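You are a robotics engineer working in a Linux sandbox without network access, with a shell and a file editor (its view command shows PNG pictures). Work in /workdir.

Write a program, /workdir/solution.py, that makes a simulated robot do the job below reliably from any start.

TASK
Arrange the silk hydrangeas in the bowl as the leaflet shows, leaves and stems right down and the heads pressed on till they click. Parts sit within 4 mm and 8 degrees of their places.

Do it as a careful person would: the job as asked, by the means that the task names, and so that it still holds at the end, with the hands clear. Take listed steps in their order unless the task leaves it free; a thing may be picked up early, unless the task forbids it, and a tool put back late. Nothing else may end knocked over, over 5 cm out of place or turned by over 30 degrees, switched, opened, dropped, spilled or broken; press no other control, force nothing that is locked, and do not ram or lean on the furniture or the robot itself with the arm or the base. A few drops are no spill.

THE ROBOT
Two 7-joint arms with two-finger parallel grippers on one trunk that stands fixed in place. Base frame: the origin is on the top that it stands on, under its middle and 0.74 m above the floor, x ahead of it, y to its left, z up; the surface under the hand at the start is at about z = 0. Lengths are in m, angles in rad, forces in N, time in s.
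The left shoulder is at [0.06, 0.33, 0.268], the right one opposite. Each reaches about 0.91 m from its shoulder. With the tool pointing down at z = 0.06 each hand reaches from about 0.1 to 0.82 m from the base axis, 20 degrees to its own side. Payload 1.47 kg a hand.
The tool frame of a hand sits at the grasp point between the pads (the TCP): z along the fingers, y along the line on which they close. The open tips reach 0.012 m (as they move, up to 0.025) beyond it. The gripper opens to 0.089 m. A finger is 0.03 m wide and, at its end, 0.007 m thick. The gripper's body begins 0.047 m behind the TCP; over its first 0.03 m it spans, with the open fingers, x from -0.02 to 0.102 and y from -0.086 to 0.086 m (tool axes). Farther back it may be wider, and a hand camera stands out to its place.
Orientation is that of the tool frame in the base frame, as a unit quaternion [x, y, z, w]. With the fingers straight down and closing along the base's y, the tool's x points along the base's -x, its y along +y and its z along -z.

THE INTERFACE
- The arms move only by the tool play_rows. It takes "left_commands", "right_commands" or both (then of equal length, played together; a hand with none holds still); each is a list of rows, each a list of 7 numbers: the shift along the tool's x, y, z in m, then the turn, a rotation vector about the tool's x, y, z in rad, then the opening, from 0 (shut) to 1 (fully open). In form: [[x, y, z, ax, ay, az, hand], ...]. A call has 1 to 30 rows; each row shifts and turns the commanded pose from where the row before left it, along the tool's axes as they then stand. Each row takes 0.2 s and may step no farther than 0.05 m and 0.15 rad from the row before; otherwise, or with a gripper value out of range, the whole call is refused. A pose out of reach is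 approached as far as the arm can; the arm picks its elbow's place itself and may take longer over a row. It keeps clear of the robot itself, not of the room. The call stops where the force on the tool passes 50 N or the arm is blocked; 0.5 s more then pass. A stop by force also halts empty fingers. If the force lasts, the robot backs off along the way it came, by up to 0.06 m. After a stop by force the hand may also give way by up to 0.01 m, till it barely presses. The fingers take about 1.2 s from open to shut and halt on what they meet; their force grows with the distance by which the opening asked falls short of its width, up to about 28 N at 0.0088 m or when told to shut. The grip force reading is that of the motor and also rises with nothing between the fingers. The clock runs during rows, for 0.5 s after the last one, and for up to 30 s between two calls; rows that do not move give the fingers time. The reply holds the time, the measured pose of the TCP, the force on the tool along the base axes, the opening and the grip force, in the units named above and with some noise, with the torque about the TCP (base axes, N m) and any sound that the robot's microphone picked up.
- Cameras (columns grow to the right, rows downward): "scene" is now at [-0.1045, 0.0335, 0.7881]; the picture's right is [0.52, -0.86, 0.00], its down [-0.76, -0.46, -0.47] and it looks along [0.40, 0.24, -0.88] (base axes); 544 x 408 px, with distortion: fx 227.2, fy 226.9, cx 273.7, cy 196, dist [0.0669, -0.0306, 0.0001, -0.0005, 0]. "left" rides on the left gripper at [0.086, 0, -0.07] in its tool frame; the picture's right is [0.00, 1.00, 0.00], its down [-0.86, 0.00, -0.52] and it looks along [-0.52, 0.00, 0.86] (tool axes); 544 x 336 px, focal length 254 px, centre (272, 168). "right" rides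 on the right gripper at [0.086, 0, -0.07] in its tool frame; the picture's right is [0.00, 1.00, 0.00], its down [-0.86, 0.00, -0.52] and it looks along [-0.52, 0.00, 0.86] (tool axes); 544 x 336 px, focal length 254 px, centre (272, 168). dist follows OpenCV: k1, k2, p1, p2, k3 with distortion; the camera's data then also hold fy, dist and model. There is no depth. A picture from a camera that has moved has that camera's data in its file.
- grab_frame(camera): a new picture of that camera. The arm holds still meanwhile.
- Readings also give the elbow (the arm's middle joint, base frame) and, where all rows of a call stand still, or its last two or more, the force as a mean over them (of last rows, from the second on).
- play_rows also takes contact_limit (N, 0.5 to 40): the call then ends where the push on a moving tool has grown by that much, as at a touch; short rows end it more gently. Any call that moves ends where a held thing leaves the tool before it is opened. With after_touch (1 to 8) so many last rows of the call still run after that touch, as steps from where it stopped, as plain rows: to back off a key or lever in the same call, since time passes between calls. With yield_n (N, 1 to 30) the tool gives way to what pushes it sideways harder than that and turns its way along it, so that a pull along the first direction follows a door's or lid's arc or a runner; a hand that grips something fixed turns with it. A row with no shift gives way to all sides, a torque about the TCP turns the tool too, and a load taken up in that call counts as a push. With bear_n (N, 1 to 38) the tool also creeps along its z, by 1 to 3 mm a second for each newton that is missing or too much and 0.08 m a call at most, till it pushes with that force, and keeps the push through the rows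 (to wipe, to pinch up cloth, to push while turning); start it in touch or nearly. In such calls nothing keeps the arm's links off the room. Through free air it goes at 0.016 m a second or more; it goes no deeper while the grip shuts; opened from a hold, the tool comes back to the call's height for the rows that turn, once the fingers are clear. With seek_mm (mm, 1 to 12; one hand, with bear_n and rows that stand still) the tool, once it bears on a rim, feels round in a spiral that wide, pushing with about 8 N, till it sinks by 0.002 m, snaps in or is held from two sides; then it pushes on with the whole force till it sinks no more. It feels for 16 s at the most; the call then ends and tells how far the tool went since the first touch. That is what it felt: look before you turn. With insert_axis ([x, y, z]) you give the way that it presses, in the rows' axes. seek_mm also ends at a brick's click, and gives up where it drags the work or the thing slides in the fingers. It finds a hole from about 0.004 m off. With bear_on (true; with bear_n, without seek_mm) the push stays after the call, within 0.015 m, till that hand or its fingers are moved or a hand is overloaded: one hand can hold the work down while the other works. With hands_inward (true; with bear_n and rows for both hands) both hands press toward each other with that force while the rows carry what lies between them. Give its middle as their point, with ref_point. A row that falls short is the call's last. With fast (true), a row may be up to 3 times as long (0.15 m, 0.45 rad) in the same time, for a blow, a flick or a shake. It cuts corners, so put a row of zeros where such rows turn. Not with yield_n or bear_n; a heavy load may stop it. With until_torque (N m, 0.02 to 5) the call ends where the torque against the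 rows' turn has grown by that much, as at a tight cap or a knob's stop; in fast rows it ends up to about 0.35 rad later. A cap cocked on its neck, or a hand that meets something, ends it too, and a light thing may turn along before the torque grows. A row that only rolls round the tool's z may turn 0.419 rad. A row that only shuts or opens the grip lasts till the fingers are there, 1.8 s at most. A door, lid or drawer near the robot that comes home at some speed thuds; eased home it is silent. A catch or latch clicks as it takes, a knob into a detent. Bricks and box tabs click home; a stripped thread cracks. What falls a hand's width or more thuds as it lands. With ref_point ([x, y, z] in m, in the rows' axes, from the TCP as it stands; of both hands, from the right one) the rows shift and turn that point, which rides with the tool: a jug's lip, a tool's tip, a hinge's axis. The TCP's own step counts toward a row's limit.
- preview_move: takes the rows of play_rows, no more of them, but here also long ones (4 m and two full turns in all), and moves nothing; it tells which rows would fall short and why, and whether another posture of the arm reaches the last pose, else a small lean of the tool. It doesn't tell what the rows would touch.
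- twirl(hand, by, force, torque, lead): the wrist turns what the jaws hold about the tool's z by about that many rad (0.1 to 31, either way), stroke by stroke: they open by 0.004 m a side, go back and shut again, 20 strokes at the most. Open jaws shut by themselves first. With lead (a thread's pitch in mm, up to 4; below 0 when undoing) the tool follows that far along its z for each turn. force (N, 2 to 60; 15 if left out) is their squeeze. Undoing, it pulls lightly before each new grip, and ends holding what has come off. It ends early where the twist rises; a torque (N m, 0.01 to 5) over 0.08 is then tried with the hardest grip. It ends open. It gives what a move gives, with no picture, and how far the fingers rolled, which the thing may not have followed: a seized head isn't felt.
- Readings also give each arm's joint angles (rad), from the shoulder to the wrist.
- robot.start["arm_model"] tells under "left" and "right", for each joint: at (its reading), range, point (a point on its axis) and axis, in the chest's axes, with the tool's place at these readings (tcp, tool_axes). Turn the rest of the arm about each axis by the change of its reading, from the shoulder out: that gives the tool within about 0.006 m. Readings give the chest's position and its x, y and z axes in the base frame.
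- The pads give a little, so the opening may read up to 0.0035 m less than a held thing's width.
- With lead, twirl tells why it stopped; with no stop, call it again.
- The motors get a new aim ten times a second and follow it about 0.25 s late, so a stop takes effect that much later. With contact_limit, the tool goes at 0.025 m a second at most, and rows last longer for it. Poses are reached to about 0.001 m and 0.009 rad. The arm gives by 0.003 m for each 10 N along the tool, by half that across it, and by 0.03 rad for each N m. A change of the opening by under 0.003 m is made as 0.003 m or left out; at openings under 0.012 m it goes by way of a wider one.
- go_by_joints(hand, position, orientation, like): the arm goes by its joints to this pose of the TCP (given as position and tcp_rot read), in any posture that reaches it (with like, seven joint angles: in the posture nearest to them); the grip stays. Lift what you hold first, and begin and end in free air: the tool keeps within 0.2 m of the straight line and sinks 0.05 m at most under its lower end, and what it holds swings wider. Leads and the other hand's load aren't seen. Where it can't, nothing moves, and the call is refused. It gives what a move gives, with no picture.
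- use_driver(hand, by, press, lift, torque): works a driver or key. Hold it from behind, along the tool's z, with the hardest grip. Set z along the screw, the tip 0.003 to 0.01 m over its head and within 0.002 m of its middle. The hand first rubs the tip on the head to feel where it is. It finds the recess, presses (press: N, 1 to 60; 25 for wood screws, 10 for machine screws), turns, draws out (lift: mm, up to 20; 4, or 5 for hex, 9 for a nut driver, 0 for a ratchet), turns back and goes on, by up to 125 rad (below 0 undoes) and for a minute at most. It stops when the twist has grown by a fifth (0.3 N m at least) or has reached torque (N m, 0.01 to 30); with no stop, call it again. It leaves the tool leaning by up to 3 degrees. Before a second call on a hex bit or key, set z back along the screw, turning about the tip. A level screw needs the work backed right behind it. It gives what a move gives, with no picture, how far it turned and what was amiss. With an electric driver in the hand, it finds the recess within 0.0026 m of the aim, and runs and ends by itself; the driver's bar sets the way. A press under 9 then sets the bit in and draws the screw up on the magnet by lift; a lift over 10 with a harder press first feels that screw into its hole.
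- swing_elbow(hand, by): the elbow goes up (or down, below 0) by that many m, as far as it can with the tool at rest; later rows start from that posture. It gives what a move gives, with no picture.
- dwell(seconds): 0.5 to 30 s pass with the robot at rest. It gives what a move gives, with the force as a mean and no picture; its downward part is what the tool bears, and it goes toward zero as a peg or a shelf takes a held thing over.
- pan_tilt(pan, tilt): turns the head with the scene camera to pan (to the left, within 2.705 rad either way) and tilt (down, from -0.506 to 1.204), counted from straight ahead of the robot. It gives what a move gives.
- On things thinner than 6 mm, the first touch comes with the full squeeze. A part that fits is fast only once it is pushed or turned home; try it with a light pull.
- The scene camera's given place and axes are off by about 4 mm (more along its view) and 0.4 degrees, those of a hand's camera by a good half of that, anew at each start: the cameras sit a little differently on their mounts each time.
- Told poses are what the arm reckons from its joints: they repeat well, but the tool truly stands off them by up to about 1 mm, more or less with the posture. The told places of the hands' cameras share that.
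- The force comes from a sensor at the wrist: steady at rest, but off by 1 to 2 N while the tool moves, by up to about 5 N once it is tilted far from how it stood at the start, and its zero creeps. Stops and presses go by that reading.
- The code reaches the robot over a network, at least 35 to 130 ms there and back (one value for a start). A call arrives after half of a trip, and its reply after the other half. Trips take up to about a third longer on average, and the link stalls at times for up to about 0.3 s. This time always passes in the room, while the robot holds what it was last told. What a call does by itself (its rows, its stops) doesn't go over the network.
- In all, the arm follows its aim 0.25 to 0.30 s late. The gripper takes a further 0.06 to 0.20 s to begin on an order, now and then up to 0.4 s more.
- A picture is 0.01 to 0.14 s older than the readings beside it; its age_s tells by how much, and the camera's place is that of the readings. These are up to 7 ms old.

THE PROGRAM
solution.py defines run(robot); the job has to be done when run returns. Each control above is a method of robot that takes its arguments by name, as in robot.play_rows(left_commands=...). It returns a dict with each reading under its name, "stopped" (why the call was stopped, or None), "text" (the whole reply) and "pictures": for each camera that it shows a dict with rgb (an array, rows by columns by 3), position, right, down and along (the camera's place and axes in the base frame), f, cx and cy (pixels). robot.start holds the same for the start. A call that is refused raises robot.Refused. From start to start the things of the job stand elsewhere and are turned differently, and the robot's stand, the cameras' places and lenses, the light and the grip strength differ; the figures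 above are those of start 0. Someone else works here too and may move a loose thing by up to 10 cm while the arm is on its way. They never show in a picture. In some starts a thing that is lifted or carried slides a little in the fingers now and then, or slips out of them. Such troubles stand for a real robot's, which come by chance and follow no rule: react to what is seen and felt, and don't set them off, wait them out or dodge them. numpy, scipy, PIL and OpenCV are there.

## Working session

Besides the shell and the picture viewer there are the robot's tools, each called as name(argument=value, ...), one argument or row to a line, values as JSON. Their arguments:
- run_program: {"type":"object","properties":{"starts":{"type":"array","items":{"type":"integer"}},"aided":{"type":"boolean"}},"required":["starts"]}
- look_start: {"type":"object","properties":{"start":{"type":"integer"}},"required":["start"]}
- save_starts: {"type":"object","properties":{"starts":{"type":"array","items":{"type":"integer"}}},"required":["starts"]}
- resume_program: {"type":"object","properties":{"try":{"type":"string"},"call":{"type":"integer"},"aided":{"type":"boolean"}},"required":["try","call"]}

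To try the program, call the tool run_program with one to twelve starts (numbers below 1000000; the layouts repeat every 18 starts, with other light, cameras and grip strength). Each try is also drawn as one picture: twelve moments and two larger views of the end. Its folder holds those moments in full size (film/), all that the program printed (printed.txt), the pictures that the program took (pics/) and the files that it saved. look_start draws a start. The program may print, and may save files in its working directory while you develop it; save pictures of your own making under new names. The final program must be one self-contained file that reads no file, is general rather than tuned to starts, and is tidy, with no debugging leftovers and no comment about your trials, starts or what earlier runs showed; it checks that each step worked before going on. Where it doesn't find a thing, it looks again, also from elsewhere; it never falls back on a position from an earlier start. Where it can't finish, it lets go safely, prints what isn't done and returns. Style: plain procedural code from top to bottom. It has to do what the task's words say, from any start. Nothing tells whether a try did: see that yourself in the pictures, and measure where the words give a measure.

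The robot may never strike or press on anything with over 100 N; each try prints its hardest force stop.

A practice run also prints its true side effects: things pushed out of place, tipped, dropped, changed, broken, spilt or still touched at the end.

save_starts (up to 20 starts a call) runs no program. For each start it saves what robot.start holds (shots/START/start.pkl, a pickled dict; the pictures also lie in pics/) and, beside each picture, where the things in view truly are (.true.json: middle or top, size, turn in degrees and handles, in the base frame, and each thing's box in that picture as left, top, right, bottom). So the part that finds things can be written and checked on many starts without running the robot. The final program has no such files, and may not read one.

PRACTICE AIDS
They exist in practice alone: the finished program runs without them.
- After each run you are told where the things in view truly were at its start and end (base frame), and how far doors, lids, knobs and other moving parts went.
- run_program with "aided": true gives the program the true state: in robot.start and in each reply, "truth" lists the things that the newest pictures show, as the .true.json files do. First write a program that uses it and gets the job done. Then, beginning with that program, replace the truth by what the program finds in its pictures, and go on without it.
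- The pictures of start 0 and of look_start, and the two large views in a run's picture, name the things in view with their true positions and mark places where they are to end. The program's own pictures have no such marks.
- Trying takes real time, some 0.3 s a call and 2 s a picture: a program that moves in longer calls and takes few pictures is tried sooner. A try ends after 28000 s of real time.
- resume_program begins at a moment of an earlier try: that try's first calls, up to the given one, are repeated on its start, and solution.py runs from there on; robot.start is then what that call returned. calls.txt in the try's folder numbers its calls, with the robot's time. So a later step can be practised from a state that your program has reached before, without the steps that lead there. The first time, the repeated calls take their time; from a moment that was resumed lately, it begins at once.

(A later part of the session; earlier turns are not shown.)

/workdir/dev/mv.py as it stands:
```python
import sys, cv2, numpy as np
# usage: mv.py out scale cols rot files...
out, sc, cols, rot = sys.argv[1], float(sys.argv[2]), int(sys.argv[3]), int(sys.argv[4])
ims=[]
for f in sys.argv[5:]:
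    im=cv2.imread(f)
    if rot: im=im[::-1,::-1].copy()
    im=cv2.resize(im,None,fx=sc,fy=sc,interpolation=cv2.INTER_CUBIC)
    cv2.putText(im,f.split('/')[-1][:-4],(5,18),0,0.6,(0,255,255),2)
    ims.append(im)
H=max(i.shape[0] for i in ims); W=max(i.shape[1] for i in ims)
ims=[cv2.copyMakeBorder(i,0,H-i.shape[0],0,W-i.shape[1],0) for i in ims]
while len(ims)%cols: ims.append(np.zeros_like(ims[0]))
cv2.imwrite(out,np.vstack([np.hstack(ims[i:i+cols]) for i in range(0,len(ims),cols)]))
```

View /workdir/dev/v.png

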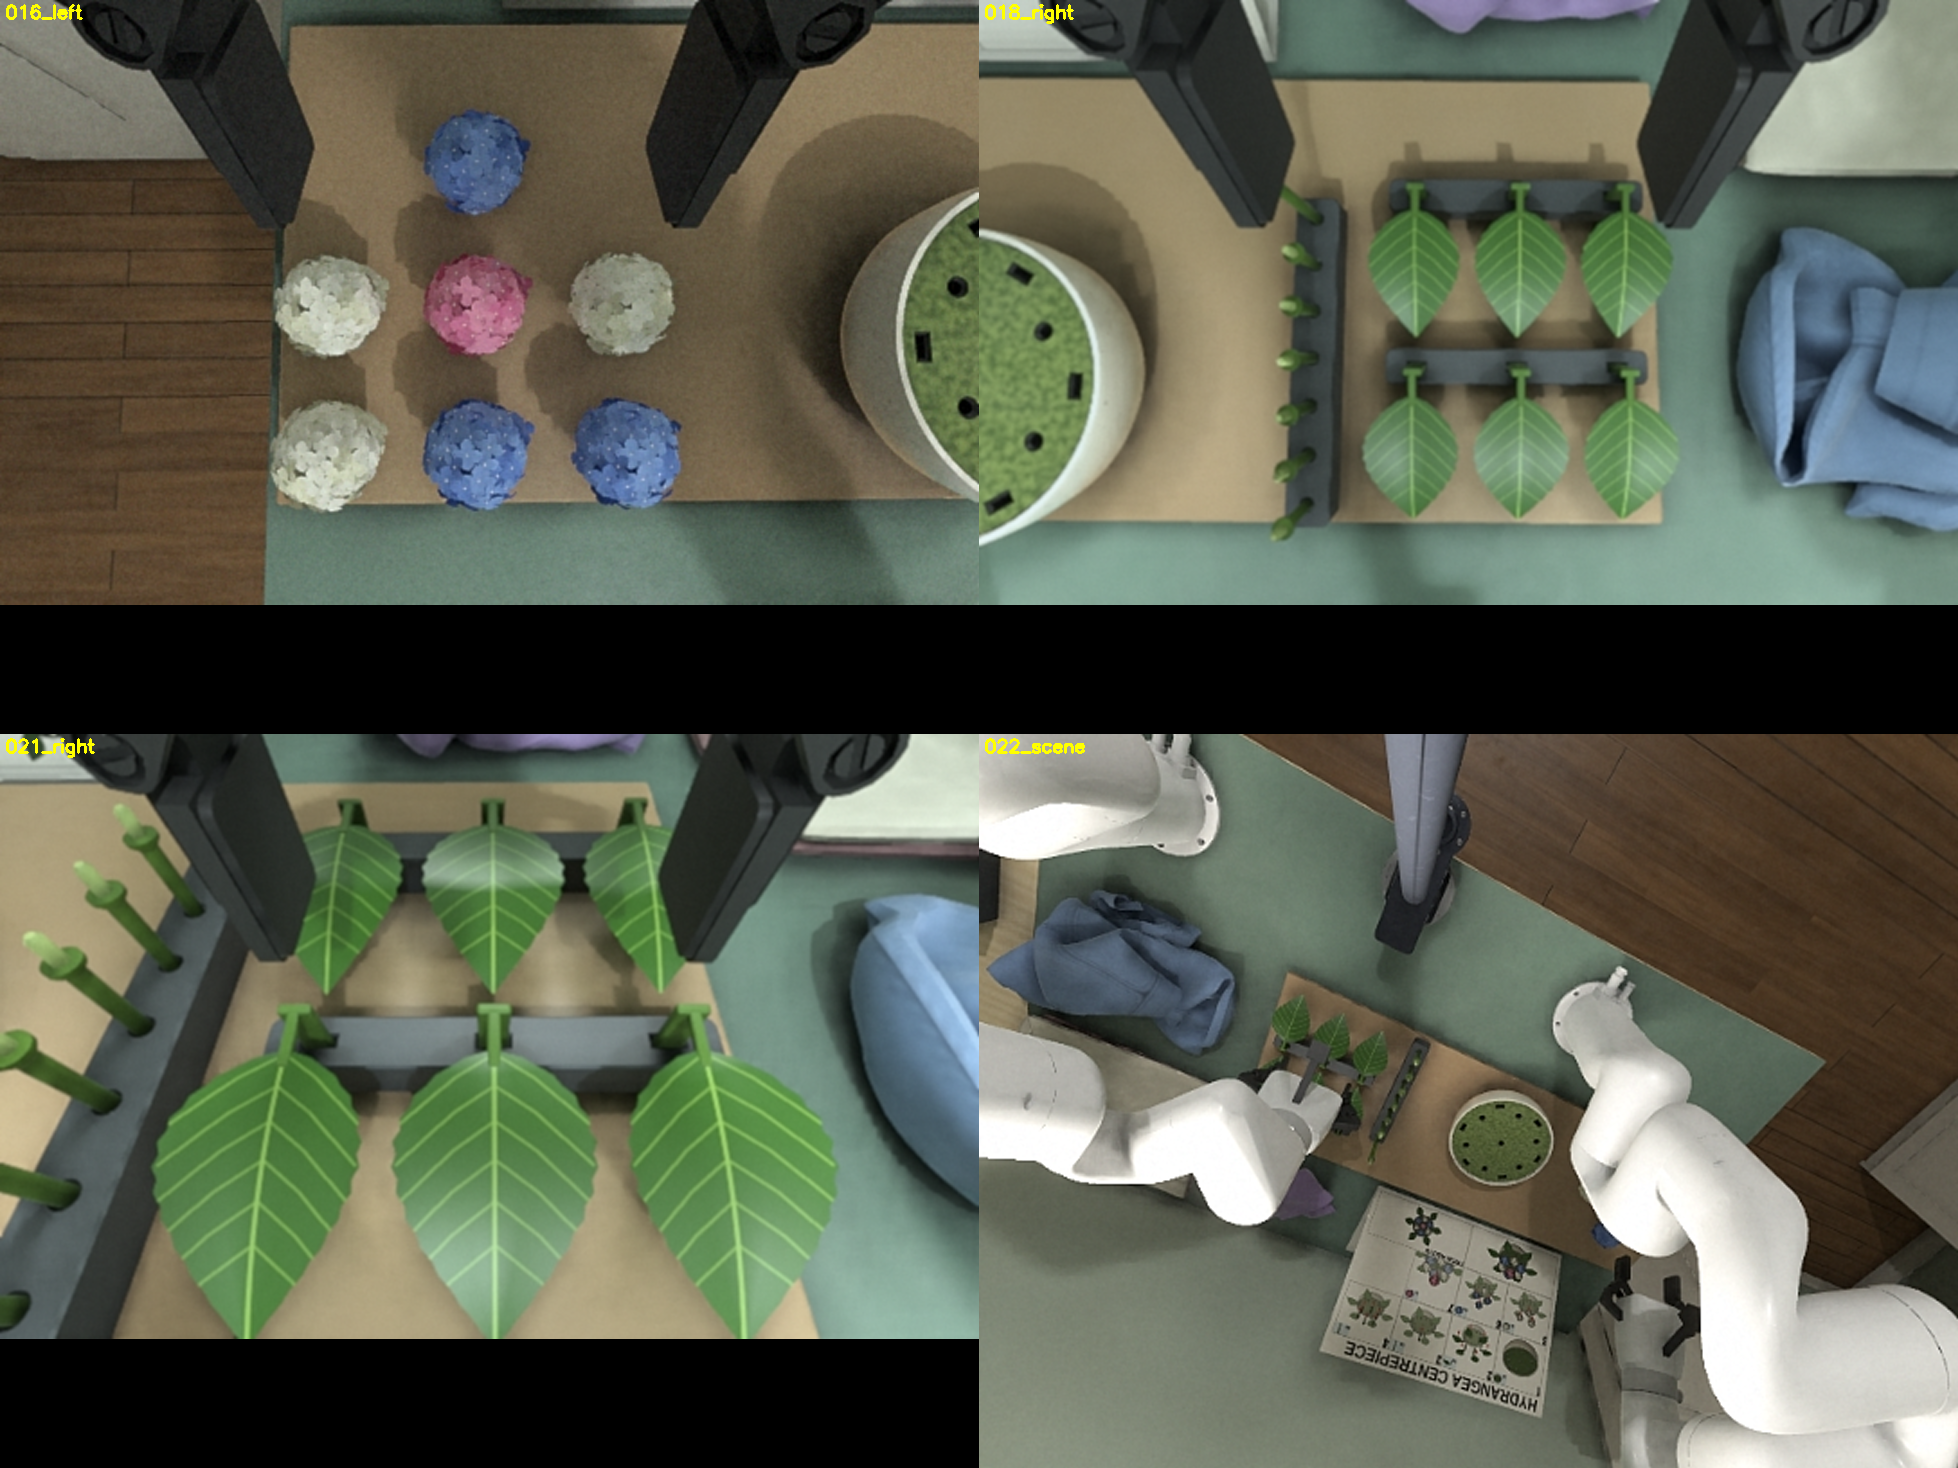

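View /workdir/runs/003_start1/film.png

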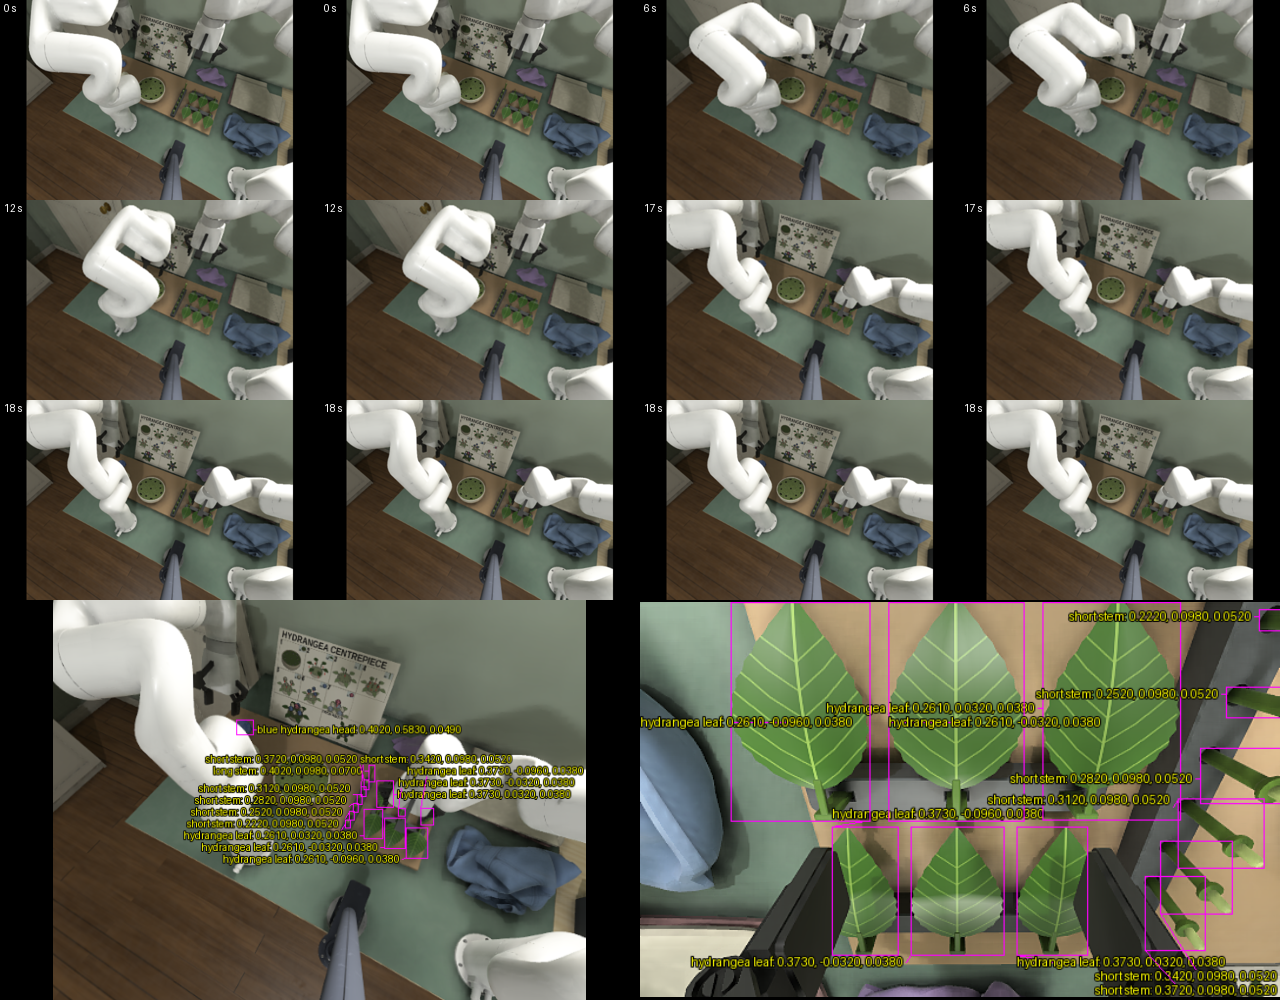

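```bash
cd /workdir; cat > dev/lib0.py <<'E'
import numpy as np, cv2, time, pickle
from scipy.spatial.transform import Rotation as Rot

DOWN = np.array([[-1., 0, 0], [0, 1, 0], [0, 0, -1]])
CAM_AT = np.array([0.086, 0, -0.07])
S = {}
LOG = []

def rz(a): return Rot.from_euler('z', a, degrees=True).as_matrix()
def ry(a): return Rot.from_euler('y', a, degrees=True).as_matrix()
def rx(a): return Rot.from_euler('x', a, degrees=True).as_matrix()

def begin(robot):
    S['robot'] = robot; S['r'] = robot.start
    S['grip'] = {h: min(1.0, robot.start[h + '_opening'] / 0.0888) for h in ('left', 'right')}
    S['yaw'] = {'left': 0., 'right': 0.}

def pose(h):
    r = S['r']
    return np.array(r[h + '_position']), Rot.from_quat(r[h + '_tcp_rot']).as_matrix()

def rows_to(p0, R0, p1, R1, g, step=0.045, turn=0.14, spin=0.):
    Rs = rz(spin) @ R0
    rv = Rot.from_matrix(Rs.T @ R1).as_rotvec()
    n = int(max(1, np.ceil(np.linalg.norm(p1 - p0) / step), np.ceil((np.linalg.norm(rv) + abs(np.radians(spin))) / turn)))
    rows = []; R = R0
    for i in range(1, n + 1):
        Rn = rz(spin * i / n) @ R0 @ Rot.from_rotvec(rv * i / n).as_matrix()
        rows.append([*(R.T @ (p1 - p0) / n), *Rot.from_matrix(R.T @ Rn).as_rotvec(), g])
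        R = Rn
    return [[float(v) for v in r] for r in rows]

def play(h, rows, **kw):
    for i in range(0, len(rows), 30):
        r = S['robot'].play_rows(**{h + '_commands': rows[i:i + 30]}, **kw)
        S['r'] = r
        extra = [l for l in r['text'].split('\n') if not l.startswith(('t:', 'left', 'right', 'chest', 'head pan'))]
        if extra: print('   TEXT', extra)
        if r['stopped']:
            print('   stopped', r['stopped']); break
    return r

def move(h, p, yaw=None, tilt=0, roll=0, g=None, step=0.045, turn=0.14, **kw):
    p0, R0 = pose(h)
    if yaw is None: yaw = S['yaw'][h]
    R = rz(yaw) @ ry(-tilt) @ rx(roll) @ DOWN
    if g is not None: S['grip'][h] = g
    r = play(h, rows_to(p0, R0, np.array(p, float), R, S['grip'][h], step, turn, yaw - S['yaw'][h]), **kw)
    S['yaw'][h] = yaw
    p1, R1 = pose(h)
    print(h, 'to', np.round(p, 4), yaw, 'err mm', np.round((p1 - p) * 1000, 1), 'deg', np.round(np.degrees(Rot.from_matrix(R1 @ R.T).as_rotvec()), 1), 'F', r[h + '_force'], 'op', r[h + '_opening'], 't', r['t'], 'J', np.round(r[h + '_joint angles'], 1))
    return r

def grip(h, g, n=1):
    S['grip'][h] = g
    r = play(h, [[0, 0, 0, 0, 0, 0, g]] * n)
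    print(h, 'grip', g, r[h + '_opening'], r[h + '_grip_force'], 'F', r[h + '_force'], r[h + '_position'])
    return r

def snap(c, tag=''):
    r = S['robot'].grab_frame(camera=c)
    LOG.append(dict(cam=c, tag=tag, pic=r['pictures'][c], truth=r.get('truth'), read={k: v for k, v in S['r'].items() if k not in ('pictures', 'truth', 'text')}))
    return r

def save():
    pickle.dump(LOG, open('log.pkl', 'wb'))

def view(h, at, dist, yaw, pitch, tag='', g=None):
    """camera dist from point at, heading yaw, looking pitch degrees below level"""
    tilt = 58.9 - pitch
    R = rz(yaw) @ ry(-tilt) @ DOWN
    along = R @ np.array([-0.5165, 0, 0.8563])
    move(h, np.array(at) - dist * along - R @ CAM_AT, yaw, tilt, g=g)
    return snap(h, tag)
E
cat > dev/e2.py <<'E'
def run(robot):
    begin(robot)
    B = (0.297, 0.288, 0.077)
    move('right', (0.3, -0.25, 0.3), 0)
    for d, yaw, pitch in [(0.22, -30, 80), (0.18, -90, 59), (0.18, -150, 59), (0.2, -180, 85), (0.18, -210, 59), (0.18, -270, 59), (0.16, -180, 45)]:
        view('left', B, d, yaw, pitch, 'bowl')
    move('left', (0.4, 0.3, 0.25), -180)
    move('left', (0.45, 0.58, 0.2), -180)
    view('left', (0.40, 0.583, 0.04), 0.15, -180, 59, 'head')
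    move('left', (0.45, 0.58, 0.2), -90)
    view('left', (0.40, 0.583, 0.06), 0.17, -90, 25, 'head')
    view('left', (0.40, 0.583, 0.06), 0.17, -90, 10, 'head')
    move('left', (0.40, 0.58, 0.25), -90)
    for d, yaw, pitch in [(0.22, 0, 80), (0.18, -60, 59), (0.2, -120, 70)]:
        view('right', B, d, yaw, pitch, 'bowl')
    L = (0.29, -0.03, 0.05)
    for at, d, yaw, pitch in [((0.39, -0.03, 0.05), 0.17, -90, 59), ((0.39, -0.03, 0.05), 0.17, -180, 85), ((0.39, -0.03, 0.05), 0.16, -180, 50), ((0.39, -0.03, 0.05), 0.16, -270, 50),
                              ((0.39, -0.06, 0.06), 0.16, -270, 25), ((0.26, -0.11, 0.03), 0.18, -270, 40), ((0.26, -0.11, 0.03), 0.18, -200, 59), ((0.26, -0.11, 0.03), 0.18, -110, 59), ((0.26, -0.11, 0.03), 0.18, 0, 59)]:
        view('right', at, d, yaw, pitch, 'leaf')
    move('right', (0.3, -0.25, 0.3), 0)
    move('left', (0.40, 0.25, 0.25), -90)
    view('left', (0.37, 0.098, 0.08), 0.17, -90, 30, 'stem')
    view('left', (0.27, 0.098, 0.07), 0.17, -90, 40, 'stem')
    view('left', (0.31, 0.098, 0.07), 0.2, -90, 85, 'stem')
    save()
E
cat dev/lib0.py dev/e2.py > solution.py
```

```text
(no output)
```

run_program(
  starts=[0],
)

```text
start 0: the program ran to its end; ended at 77 s after 57 calls; force stops 0; side effects: none; picture: runs/004_start0/film.png
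truly, at the start (base frame, m): hydrangea leaf middle [0.407, 0.05, 0.027], turned -1.0 degrees; hydrangea leaf middle [0.373, -0.032, 0.038], turned 180.0 degrees; hydrangea leaf middle [0.373, -0.096, 0.038], turned 180.0 degrees; hydrangea leaf middle [0.261, 0.032, 0.038], turned 180.0 degrees; hydrangea leaf middle [0.261, -0.032, 0.038], turned 180.0 degrees; hydrangea leaf middle [0.244, -0.133, 0.019], turned 30.0 degrees; long stem middle [0.402, 0.098, 0.07], turned -90.0 degrees; short stem middle [0.222, 0.098, 0.052], turned -90.0 degrees; short stem middle [0.252, 0.098, 0.052], turned -90.0 degrees; short stem middle [0.282, 0.098, 0.052], turned -90.0 degrees; short stem middle [0.312, 0.098, 0.052], turned -90.0 degrees; short stem middle [0.342, 0.098, 0.052], turned -90.0 degrees; short stem middle [0.372, 0.098, 0.052], turned -90.0 degrees; pink hydrangea head middle [0.322, 0.583, 0.049], turned -90.0 degrees; blue hydrangea head middle [0.402, 0.583, 0.049], turned -90.0 degrees; white hydrangea head middle [0.322, 0.663, 0.049], turned -90.0 degrees
truly, at the end (base frame, m): hydrangea leaf middle [0.407, 0.05, 0.027], turned -1.0 degrees; hydrangea leaf middle [0.373, -0.032, 0.038], turned 180.0 degrees; hydrangea leaf middle [0.373, -0.096, 0.038], turned 180.0 degrees; hydrangea leaf middle [0.261, 0.032, 0.038], turned 180.0 degrees; hydrangea leaf middle [0.261, -0.032, 0.038], turned 180.0 degrees; hydrangea leaf middle [0.244, -0.133, 0.019], turned 30.0 degrees; long stem middle [0.402, 0.098, 0.07], turned -90.0 degrees; short stem middle [0.222, 0.098, 0.052], turned -90.0 degrees; short stem middle [0.252, 0.098, 0.052], turned -90.0 degrees; short stem middle [0.282, 0.098, 0.052], turned -90.0 degrees; short stem middle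 [0.312, 0.098, 0.052], turned -90.0 degrees; short stem middle [0.342, 0.098, 0.052], turned -90.0 degrees; short stem middle [0.372, 0.098, 0.052], turned -90.0 degrees; pink hydrangea head middle [0.322, 0.583, 0.049], turned -90.0 degrees; blue hydrangea head middle [0.402, 0.583, 0.049], turned -90.0 degrees; blue hydrangea head middle [0.242, 0.503, 0.049], turned -90.0 degrees
936 0.2939 0.1611] -60 err mm [ 0.3 -0.6 -1. ] deg [-0.2 -0.2 -0.3] F [0.0, -0.4, 0.0] op 0.0888 t 40.7 J [ 1.2  0.8 -0.1  1.1  0.   1.2 -0.9]
right to [0.2957 0.2858 0.1797] -120 err mm [-0.6 -0.3  0. ] deg [-0.1  0.2 -0.1] F [0.1, -0.5, 0.0] op 0.0888 t 43.2 J [ 1.4  0.6 -0.3  1.5  0.1  0.9  0.1]
right to [ 0.39   -0.0283  0.1256] -90 err mm [ 1.5  0.4 -0.5] deg [0.1 0.1 0.4] F [-0.4, 0.0, 0.0] op 0.0888 t 45.5 J [ 1.   0.1 -0.3  2.3  0.   0.8 -0.9]
right to [ 0.3584 -0.03    0.1187] -180 err mm [ 0.5  0.6 -0.5] deg [ 0.3 -0.  -0.2] F [0.0, -0.1, -0.1] op 0.0888 t 49.3 J [ 0.8 -0.1  0.   2.6 -0.8  0.5  1.6]
right to [ 0.397  -0.03    0.1167] -180 err mm [-0.3 -0.1  0.2] deg [-0.2  0.2  0.1] F [0.2, -0.4, 0.1] op 0.0888 t 51.0 J [ 0.8  0.2 -0.1  2.1  0.1  1.   0.6]
right to [ 0.39   -0.037   0.1167] -270 err mm [ 0.6  0.4 -0. ] deg [ 0.  -0.1 -0.2] F [-0.4, -0.1, 0.3] op 0.0888 t 54.1 J [ 0.8  0.  -0.1  2.4  0.2  0.6  2.1]
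right to [ 0.39   -0.0946  0.1175] -270 err mm [-0.5 -0.1  0.1] deg [-0.1  0.1  0.1] F [0.1, -0.3, 0.4] op 0.0888 t 55.6 J [ 0.7 -0.1 -0.3  2.6  1.   0.6  1.2]
right to [ 0.26   -0.1438  0.1073] -270 err mm [-0.1 -0.4 -0.5] deg [ 0.2 -0.  -0.3] F [0.3, -0.2, 0.0] op 0.0888 t 57.2 J [ 0.6 -0.6  0.   3.   0.5  0.6  1.8]
right to [ 0.2664 -0.1123  0.1141] -200 err mm [0.2 0.6 0.7] deg [-0.4  0.2  0.3] F [0.0, -0.4, 0.1] op 0.0888 t 60.3 J [ 0.7 -0.4  0.1  2.8  0.   0.8  1.1]
right to [ 0.2623 -0.1036  0.1141] -110 err mm [-0.   0.5 -0.3] deg [ 0.2 -0.3  0. ] F [-0.1, 0.0, -0.1] op 0.0888 t 63.4 J [ 1.  -0.4 -0.2  2.8 -0.1  0.7 -0.3]
right to [ 0.2532 -0.11    0.1141] 0 err mm [-0.1 -0.1 -0.8] deg [0.1 0.2 0.1] F [-0.1, -0.3, 0.1] op 0.0888 t 66.9 J [ 1.4 -0.5 -0.6  2.8 -0.3  0.8 -2. ]
right to [ 0.3  -0.25  0.3 ] 0 err mm [-1.3 -0.8  0. ] deg [-0.1 -0.1 -0.3] F [-0.1, -0.1, -0.2] op 0.0888 t 68.8 J [ 1.1 -1.  -0.5  2.5 -0.4  1.6 -2.3]
left to [0.4  0.25 0.25] -90 err mm [-0.3  1.1 -1.2] deg [-0.1  0.1  0.1] F [0.2, 0.1, -0.5] op 0.0888 t 71.8 J [ 1.6 -1.  -1.   2.3 -0.7  1.5  2.5]
left to [0.37   0.1361 0.1453] -90 err mm [ 0.2 -0.8 -0.2] deg [ 0.5 -0.1 -0.1] F [0.6, -0.5, 0.0] op 0.0888 t 74.1 J [ 1.6 -1.2 -1.4  2.7 -0.9  0.9  2.6]
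left to [0.27   0.1242 0.1409] -90 err mm [ 0.5  0.7 -0.4] deg [-0.4 -0.1  0.2] F [0.2, -0.4, -0.2] op 0.0888 t 75.4 J [ 1.5 -1.1 -1.1  2.9 -0.9  0.9  2.8]
left to [0.31   0.069  0.1685] -90 err mm [-0.8 -0.7 -0. ] deg [ 0.2  0.2 -0. ] F [-1.0, 0.1, -0.4] op 0.0888 t 77.3 J [ 2.   0.  -1.   2.2 -0.2  1.3  2.6]
```

```bash
cd /workdir; ls runs/ runs/004*/ runs/004*/pics | tr '\n' ' '
```

```text
runs/: 002_start1 003_start1 004_start0  runs/004_start0/: calls.txt film film.png log.pkl pics printed.txt solution.py  runs/004_start0/pics: 000_left.json 000_left.png 000_right.json 000_right.png 000_scene.json 000_scene.png 003_left.json 003_left.png 006_left.json 006_left.png 008_left.json 008_left.png 010_left.json 010_left.png 013_left.json 013_left.png 015_left.json 015_left.png 018_left.json 018_left.png 023_left.json 023_left.png 027_left.json 027_left.png 029_left.json 029_left.png 033_right.json 033_right.png 035_right.json 035_right.png 038_right.json 038_right.png 040_right.json 040_right.png 043_right.json 043_right.png 045_right.json 045_right.png 047_right.json 047_right.png 050_right.json 050_right.png 052_right.json 052_right.png 054_right.json 054_right.png 057_right.json 057_right.png 059_right.json 059_right.png 065_left.json 065_left.png 067_left.json 067_left.png 069_left.json 069_left.png 
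```

```bash
cd /workdir; P=runs/004_start0/pics; python3 dev/mv.py dev/v.png 1.2 3 1 $P/040_right.png $P/043_right.png $P/045_right.png $P/047_right.png $P/050_right.png $P/052_right.png $P/054_right.png $P/057_right.png $P/059_right.png; python3 dev/mv.py dev/v2.png 1.2 3 1 $P/008_left.png $P/018_left.png $P/023_left.png $P/027_left.png $P/029_left.png $P/065_left.png $P/067_left.png $P/069_left.png $P/035_right.png; head -14 runs/004_start0/printed.txt | cut -c1-200
```

```text
right to [ 0.3  -0.25  0.3 ] 0 err mm [-0.1 -0.3 -0.1] deg [ 0.1  0.1 -0.1] F [0.2, -0.4, 0.3] op 0.0888 t 2.1 J [ 0.6 -0.8 -0.2  2.5 -0.2  1.5 -2.6]
left to [0.3116 0.2796 0.1974] -30 err mm [-0.5 -0.4  0.4] deg [ 0.  -0.1 -0.2] F [-0.4, -0.3, 0.1] op 0.0888 t 4.3 J [-0.4 -0.5  0.6  2.5  0.1  1.4  2.7]
left to [0.297  0.2948 0.1611] -90 err mm [0.3 0.9 0.2] deg [ 0.2 -0.   0.1] F [-0.3, -0.2, 0.1] op 0.0888 t 7.2 J [-0.  -0.8  0.2  2.9  0.2  1.1  1.6]
left to [0.3029 0.2914 0.1611] -150 err mm [-0.4 -0.2  0.5] deg [-0.2 -0.1 -0.2] F [-0.3, -0.2, 0.1] op 0.0888 t 9.5 J [ 0.2 -0.8 -0.   2.9 -0.   1.   0.7]
left to [0.268  0.288  0.1755] -180 err mm [ 0.7 -0.5  0.1] deg [-0.4  0.3  0.1] F [0.2, -0.6, -0.1] op 0.0888 t 11.9 J [ 1.2 -2.  -0.6  3.2 -1.   1.8  1.1]
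left to [0.3029 0.2846 0.1611] -210 err mm [ 0.4  0.4 -0.4] deg [ 0.1 -0.1  0.2] F [-0.6, -0.5, -0.1] op 0.0888 t 14.1 J [ 1.5 -1.5 -1.   2.8 -1.   1.7  0.6]
left to [0.297  0.2812 0.1611] -270 err mm [ 0.  -0.4  0.2] deg [-0.1 -0.1 -0.3] F [-0.1, 0.2, 0.2] op 0.0888 t 16.5 J [ 1.6 -1.7 -1.   2.8 -1.1  1.9 -0.3]
left to [0.3098 0.288  0.1429] -180 err mm [-0.2  0.8  0.2] deg [0.5 0.2 0.2] F [-0.2, 0.1, 0.0] op 0.0888 t 19.9 J [ 1.5 -1.3 -1.2  2.6 -0.9  1.7  1. ]
left to [0.4  0.3  0.25] -180 err mm [-0.9  0.4 -0.1] deg [-0.2 -0.3  0.2] F [-0.5, 0.0, -0.4] op 0.0888 t 21.4 J [ 1.6 -1.2 -1.   2.3 -0.9  1.7  0.9]
left to [0.45 0.58 0.2 ] -180 err mm [ 1.1 -1.1  1. ] deg [ 0.1 -0.1  0.1] F [-0.2, -0.1, -0.2] op 0.0888 t 24.1 J [ 1.3 -1.4 -1.2  2.  -1.3  1.8  0.3]
left to [0.3914 0.583  0.0984] -180 err mm [-1.  -0.5  0.2] deg [ 0.1  0.3 -0.3] F [-0.4, -0.1, -0.4] op 0.0888 t 25.3 J [ 1.1 -1.6 -1.4  2.3 -1.4  1.7  0.3]
left to [0.45 0.58 0.2 ] -90 err mm [-0.2  1.   0.9] deg [ 0.  -0.2  0.2] F [-0.7, 0.0, -0.1] op 0.0888 t 29.2 J [ 1.3 -1.3 -1.3  2.  -1.2  1.7  1.8]
left to [0.4    0.6266 0.1217] -90 err mm [ 0.2  0.5 -0.7] deg [-0.4  0.  -0.3] F [0.1, -0.7, 0.2] op 0.0888 t 30.8 J [ 1.2 -1.6 -1.4  1.7 -0.9  1.8  1.5]
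left to [0.4    0.6411 0.1083] -90 err mm [ 0.   0.2 -0.1] deg [ 0.3 -0.1  0.1] F [0.3, -1.0, 0.2] op 0.0888 t 31.9 J [ 1.3 -1.6 -1.5  1.5 -0.8  1.9  1.4]
```

View /workdir/dev/v.png

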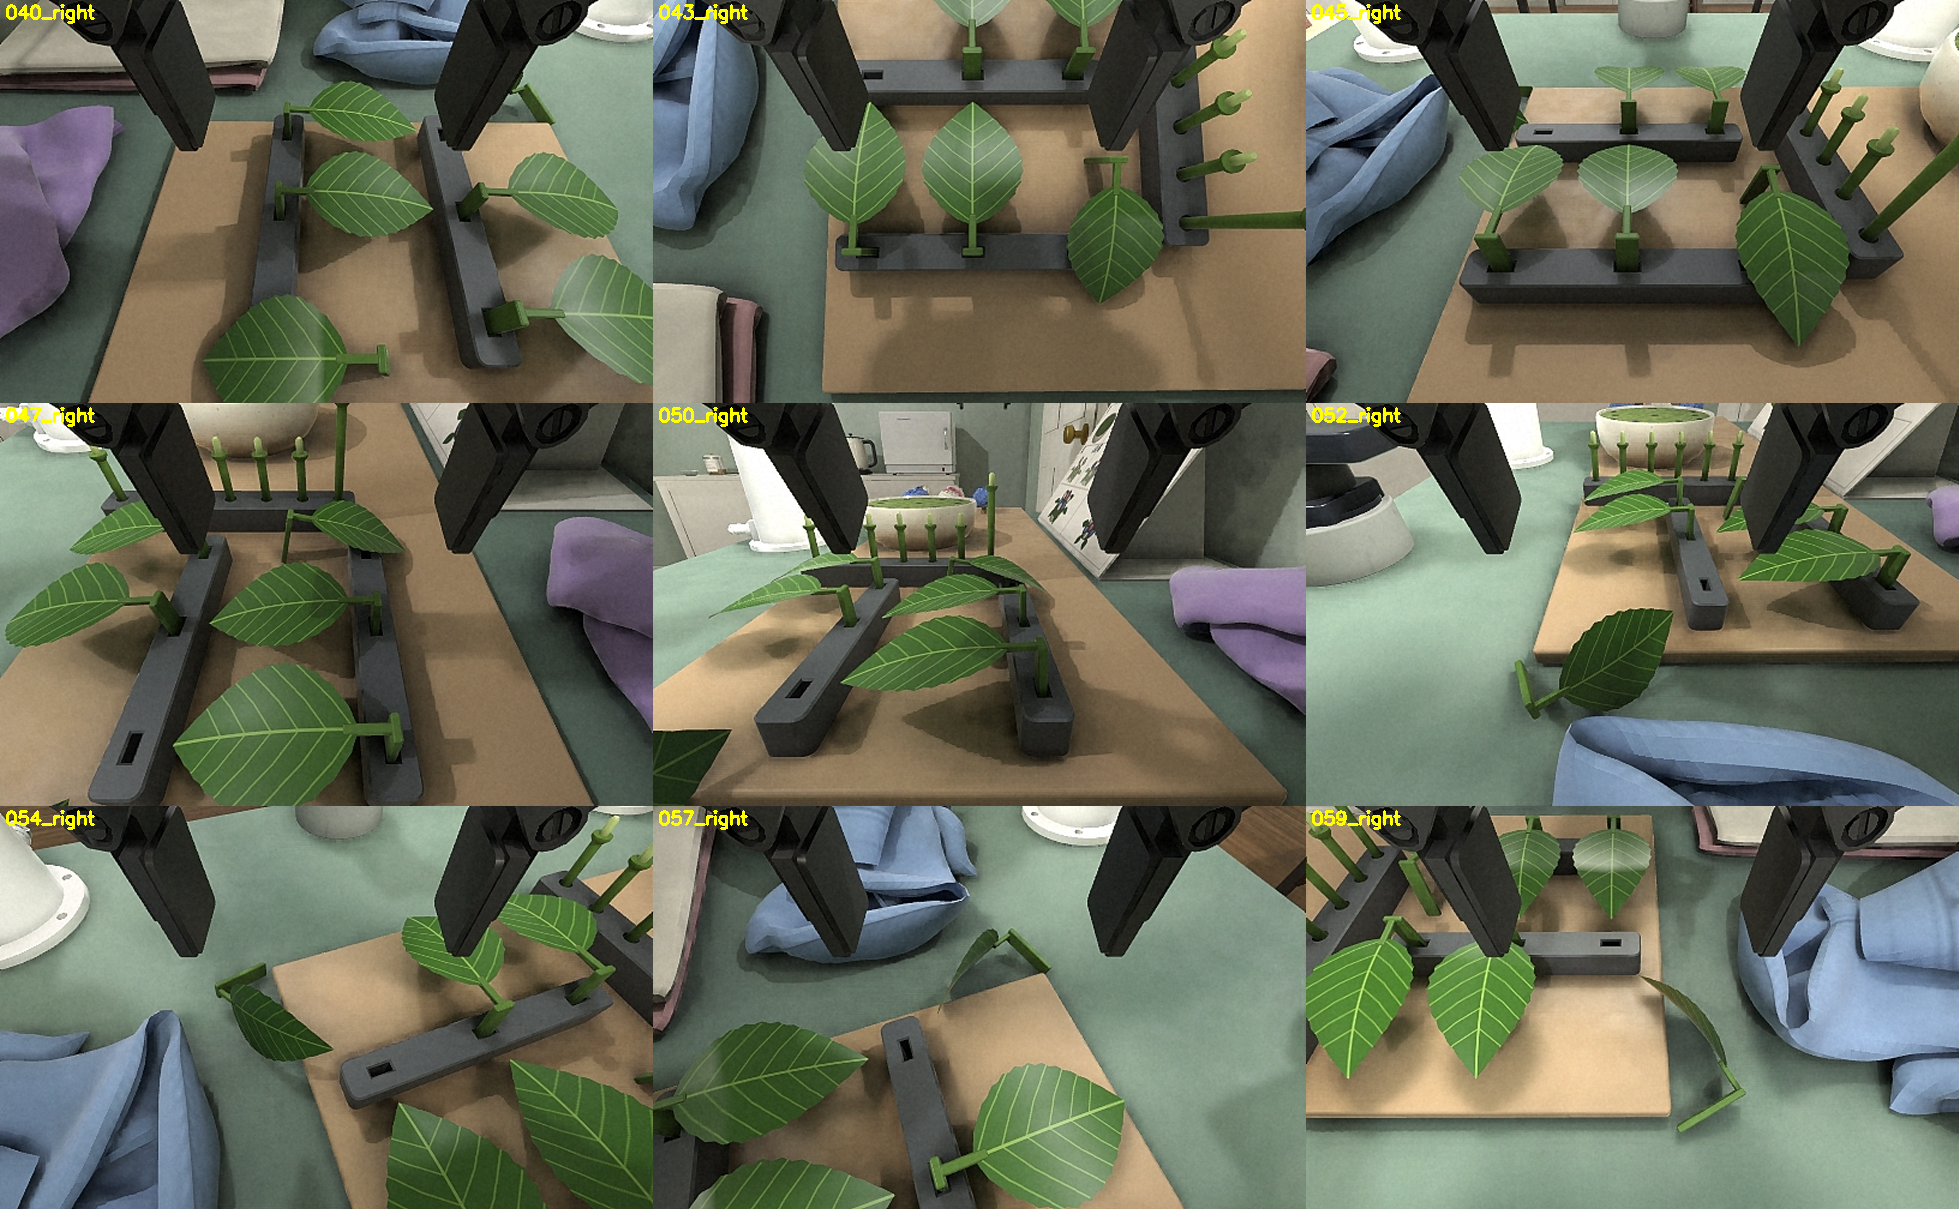

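View /workdir/dev/v2.png

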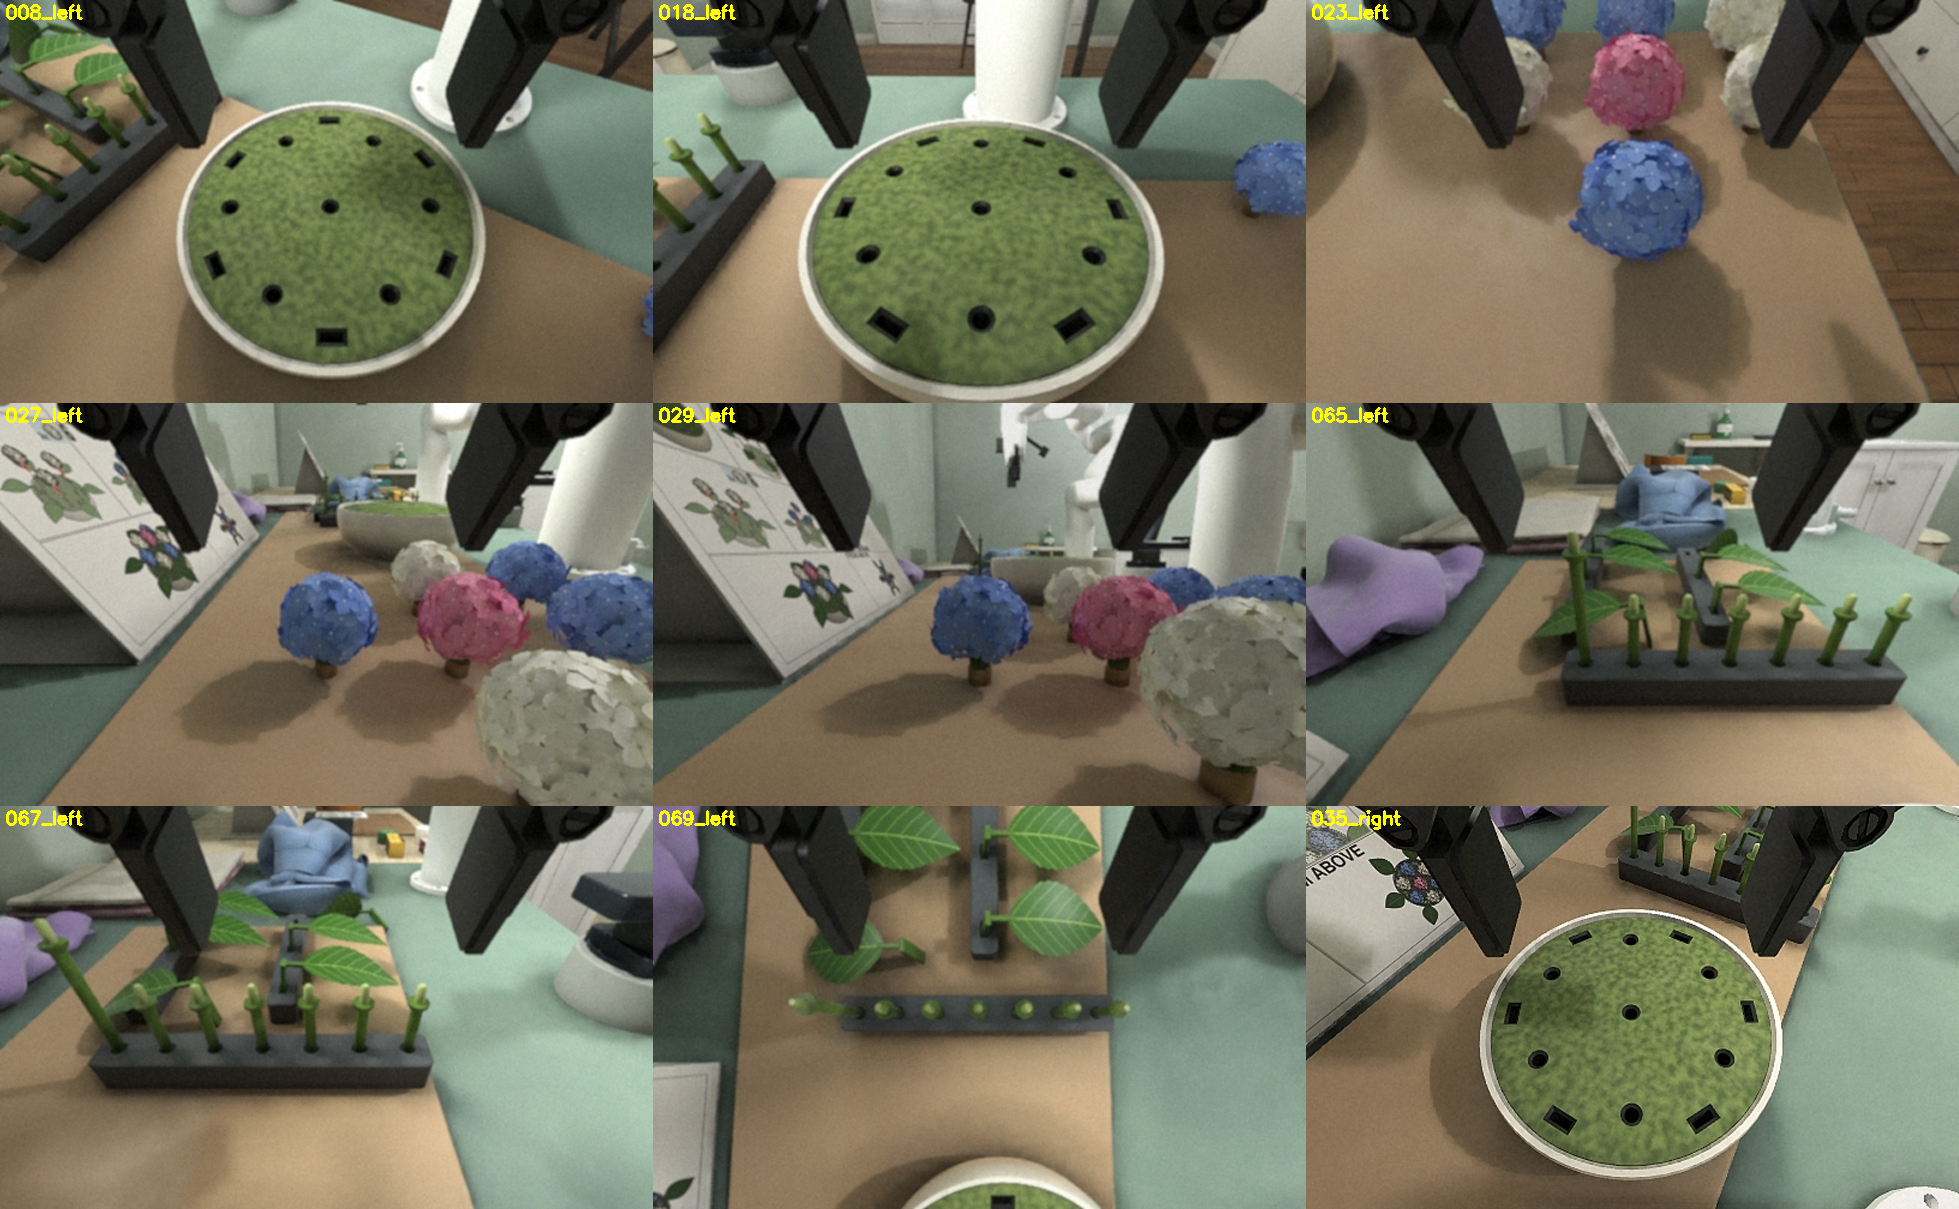

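```bash
cd /workdir; cat > dev/calib0.py <<'E'
import pickle, numpy as np, cv2, sys
from scipy.spatial.transform import Rotation as Rot
from scipy.optimize import least_squares
np.set_printoptions(precision=4, suppress=True, linewidth=160)
def camR(p): return np.array([p['right'],p['down'],p['along']]).T
def corrected(p,c):
    R=camR(p); return np.array(p['position'])+R@c[:3], R@Rot.from_rotvec(c[3:6]).as_matrix()
def proj(p,X,c=np.zeros(6)):
    t,R=corrected(p,c); q=(X-t)@R
    return np.stack([q[...,0]/q[...,2]*p['f']+p['cx'],q[...,1]/q[...,2]*p['f']+p['cy']],-1)
def model(b):
    a=np.radians(np.arange(6)*60)+b[3]
    P=[[0,0]]+[[b[4]*np.cos(t),b[4]*np.sin(t)] for t in a]+[[b[5]*np.cos(t+np.pi/6),b[5]*np.sin(t+np.pi/6)] for t in a]
    return np.c_[np.array(P)+b[:2],np.full(13,b[2])]
def detect(p,X,c,z):
    out=[]
    g=p['rgb'][...,1].astype(np.float32)
    for x in X:
        ctr=x[:2].copy()
        for it in range(3):
            s=np.arange(-48,49)*0.00025
            G=np.stack([*np.meshgrid(ctr[0]+s,ctr[1]+s,indexing='ij'),np.full((97,97),z)],-1)
            uv=proj(p,G,c).astype(np.float32)
            im=cv2.remap(g,uv[...,0],uv[...,1],cv2.INTER_LINEAR)
            bg=np.percentile(im,60); lo=np.percentile(im,3)
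            m=(im<lo+0.55*(bg-lo)).astype(np.uint8)
            n,lab,st,ce=cv2.connectedComponentsWithStats(m)
            k=1+np.argmax(st[1:,4]/(1+np.hypot(*(ce[1:]-48).T)/10))
            ctr=ctr+(ce[k][::-1]-48)*0.00025
        rect=cv2.minAreaRect(np.argwhere(lab==k).astype(np.float32))
        out.append([*proj(p,np.r_[ctr,z],c),*sorted(np.array(rect[1])*0.25)])
    return np.array(out)
if __name__=='__main__':
  L=pickle.load(open('runs/004_start0/log.pkl','rb'))
  for l in L[:2]:
    p=l['pic']; r=l['read']; h=l['cam']
    Rt=Rot.from_quat(r[h+'_tcp_rot']).as_matrix()
    print(Rt.T@(p['position']-r[h+'_position']), Rt.T@camR(p), p['f'])
  V=[l for l in L if l['tag']=='bowl']
  b=np.array([0.297,0.288,0.075,0,0.06,0.073]); C={'left':np.zeros(6),'right':np.zeros(6)}
  for it in range(3):
    obs=[detect(l['pic'],model(b),C[l['cam']],b[2]) for l in V]
    def res(x):
        c={'left':x[6:12],'right':x[12:18]}
        return np.concatenate([(proj(l['pic'],model(x[:6]),c[l['cam']])-o[:,:2]).ravel() for l,o in zip(V,obs)]+[x[6:].reshape(2,2,3)[:,0].ravel()/0.003*0.5,x[6:].reshape(2,2,3)[:,1].ravel()/0.005*0.5])
    s=least_squares(res,np.r_[b,C['left'],C['right']],loss='soft_l1',f_scale=0.5)
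    b=s.x[:6]; C={'left':s.x[6:12],'right':s.x[12:18]}
    r=s.fun[:-12].reshape(len(V),13,2)
    print(b,C); print(np.sqrt((r**2).mean((1,2))), r.mean(1).T)
  print(np.median(np.array(obs)[:,:,2:],0))
  pickle.dump(C,open('dev/c004.pkl','wb'))
E
python3 dev/calib0.py
```

```text
[ 0.0852 -0.0007 -0.0701] [[-0.0004 -0.8558 -0.5174]
 [ 1.      0.0004 -0.0014]
 [ 0.0013 -0.5174  0.8557]] 253.9
[ 0.0843  0.     -0.0695] [[ 0.0005 -0.8556 -0.5176]
 [ 1.      0.0012 -0.001 ]
 [ 0.0015 -0.5176  0.8556]] 253.9
[0.297  0.2869 0.0738 0.0042 0.0598 0.0717] {'left': array([ 0.0017,  0.0005,  0.0007, -0.0007,  0.0055, -0.0033]), 'right': array([-0.0015,  0.0005, -0.003 , -0.004 ,  0.0047, -0.0008])}
[0.1883 0.3403 0.1905 0.2203 0.1669 0.185  0.2064 0.2341 0.1747 0.2587] [[ 0.1239 -0.272   0.0915  0.1529 -0.0997 -0.1004  0.103   0.0837 -0.1601  0.1175]
 [ 0.1202 -0.2097  0.1611 -0.2275  0.0806  0.1786 -0.0814  0.03   -0.1599  0.1704]]
[0.297  0.2869 0.0737 0.0042 0.0598 0.0717] {'left': array([ 0.0016,  0.0005,  0.0007, -0.0008,  0.0056, -0.0033]), 'right': array([-0.0015,  0.0005, -0.0031, -0.0039,  0.0046, -0.0008])}
[0.1836 0.3404 0.1876 0.2154 0.1699 0.1887 0.1994 0.226  0.1763 0.2589] [[ 0.125  -0.2654  0.0912  0.1475 -0.0945 -0.1063  0.1057  0.0823 -0.1599  0.1172]
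 [ 0.1151 -0.2088  0.1609 -0.2221  0.0837  0.1782 -0.0837  0.0264 -0.1597  0.1725]]
[0.297  0.2869 0.0737 0.0042 0.0598 0.0717] {'left': array([ 0.0016,  0.0005,  0.0007, -0.0008,  0.0057, -0.0033]), 'right': array([-0.0015,  0.0005, -0.0031, -0.0039,  0.0045, -0.0008])}
[0.1831 0.3392 0.1891 0.2174 0.1716 0.1859 0.201  0.2287 0.1766 0.2588] [[ 0.1236 -0.2632  0.0898  0.1483 -0.0968 -0.1025  0.104   0.0828 -0.1599  0.1177]
 [ 0.117  -0.2078  0.1628 -0.225   0.0846  0.1761 -0.0843  0.026  -0.1604  0.1735]]
[[ 9.75    9.9346]
 [10.0312 10.0871]
 [ 9.8247 10.    ]
 [ 9.9497 10.    ]
 [ 9.6114  9.9394]
 [ 9.5741  9.9015]
 [ 9.9846 10.1741]
 [ 7.5853 14.6928]
 [ 7.5    14.625 ]
 [ 7.5898 14.6662]
 [ 7.7464 14.7901]
 [ 7.5    14.125 ]
 [ 7.5998 14.4429]]
```

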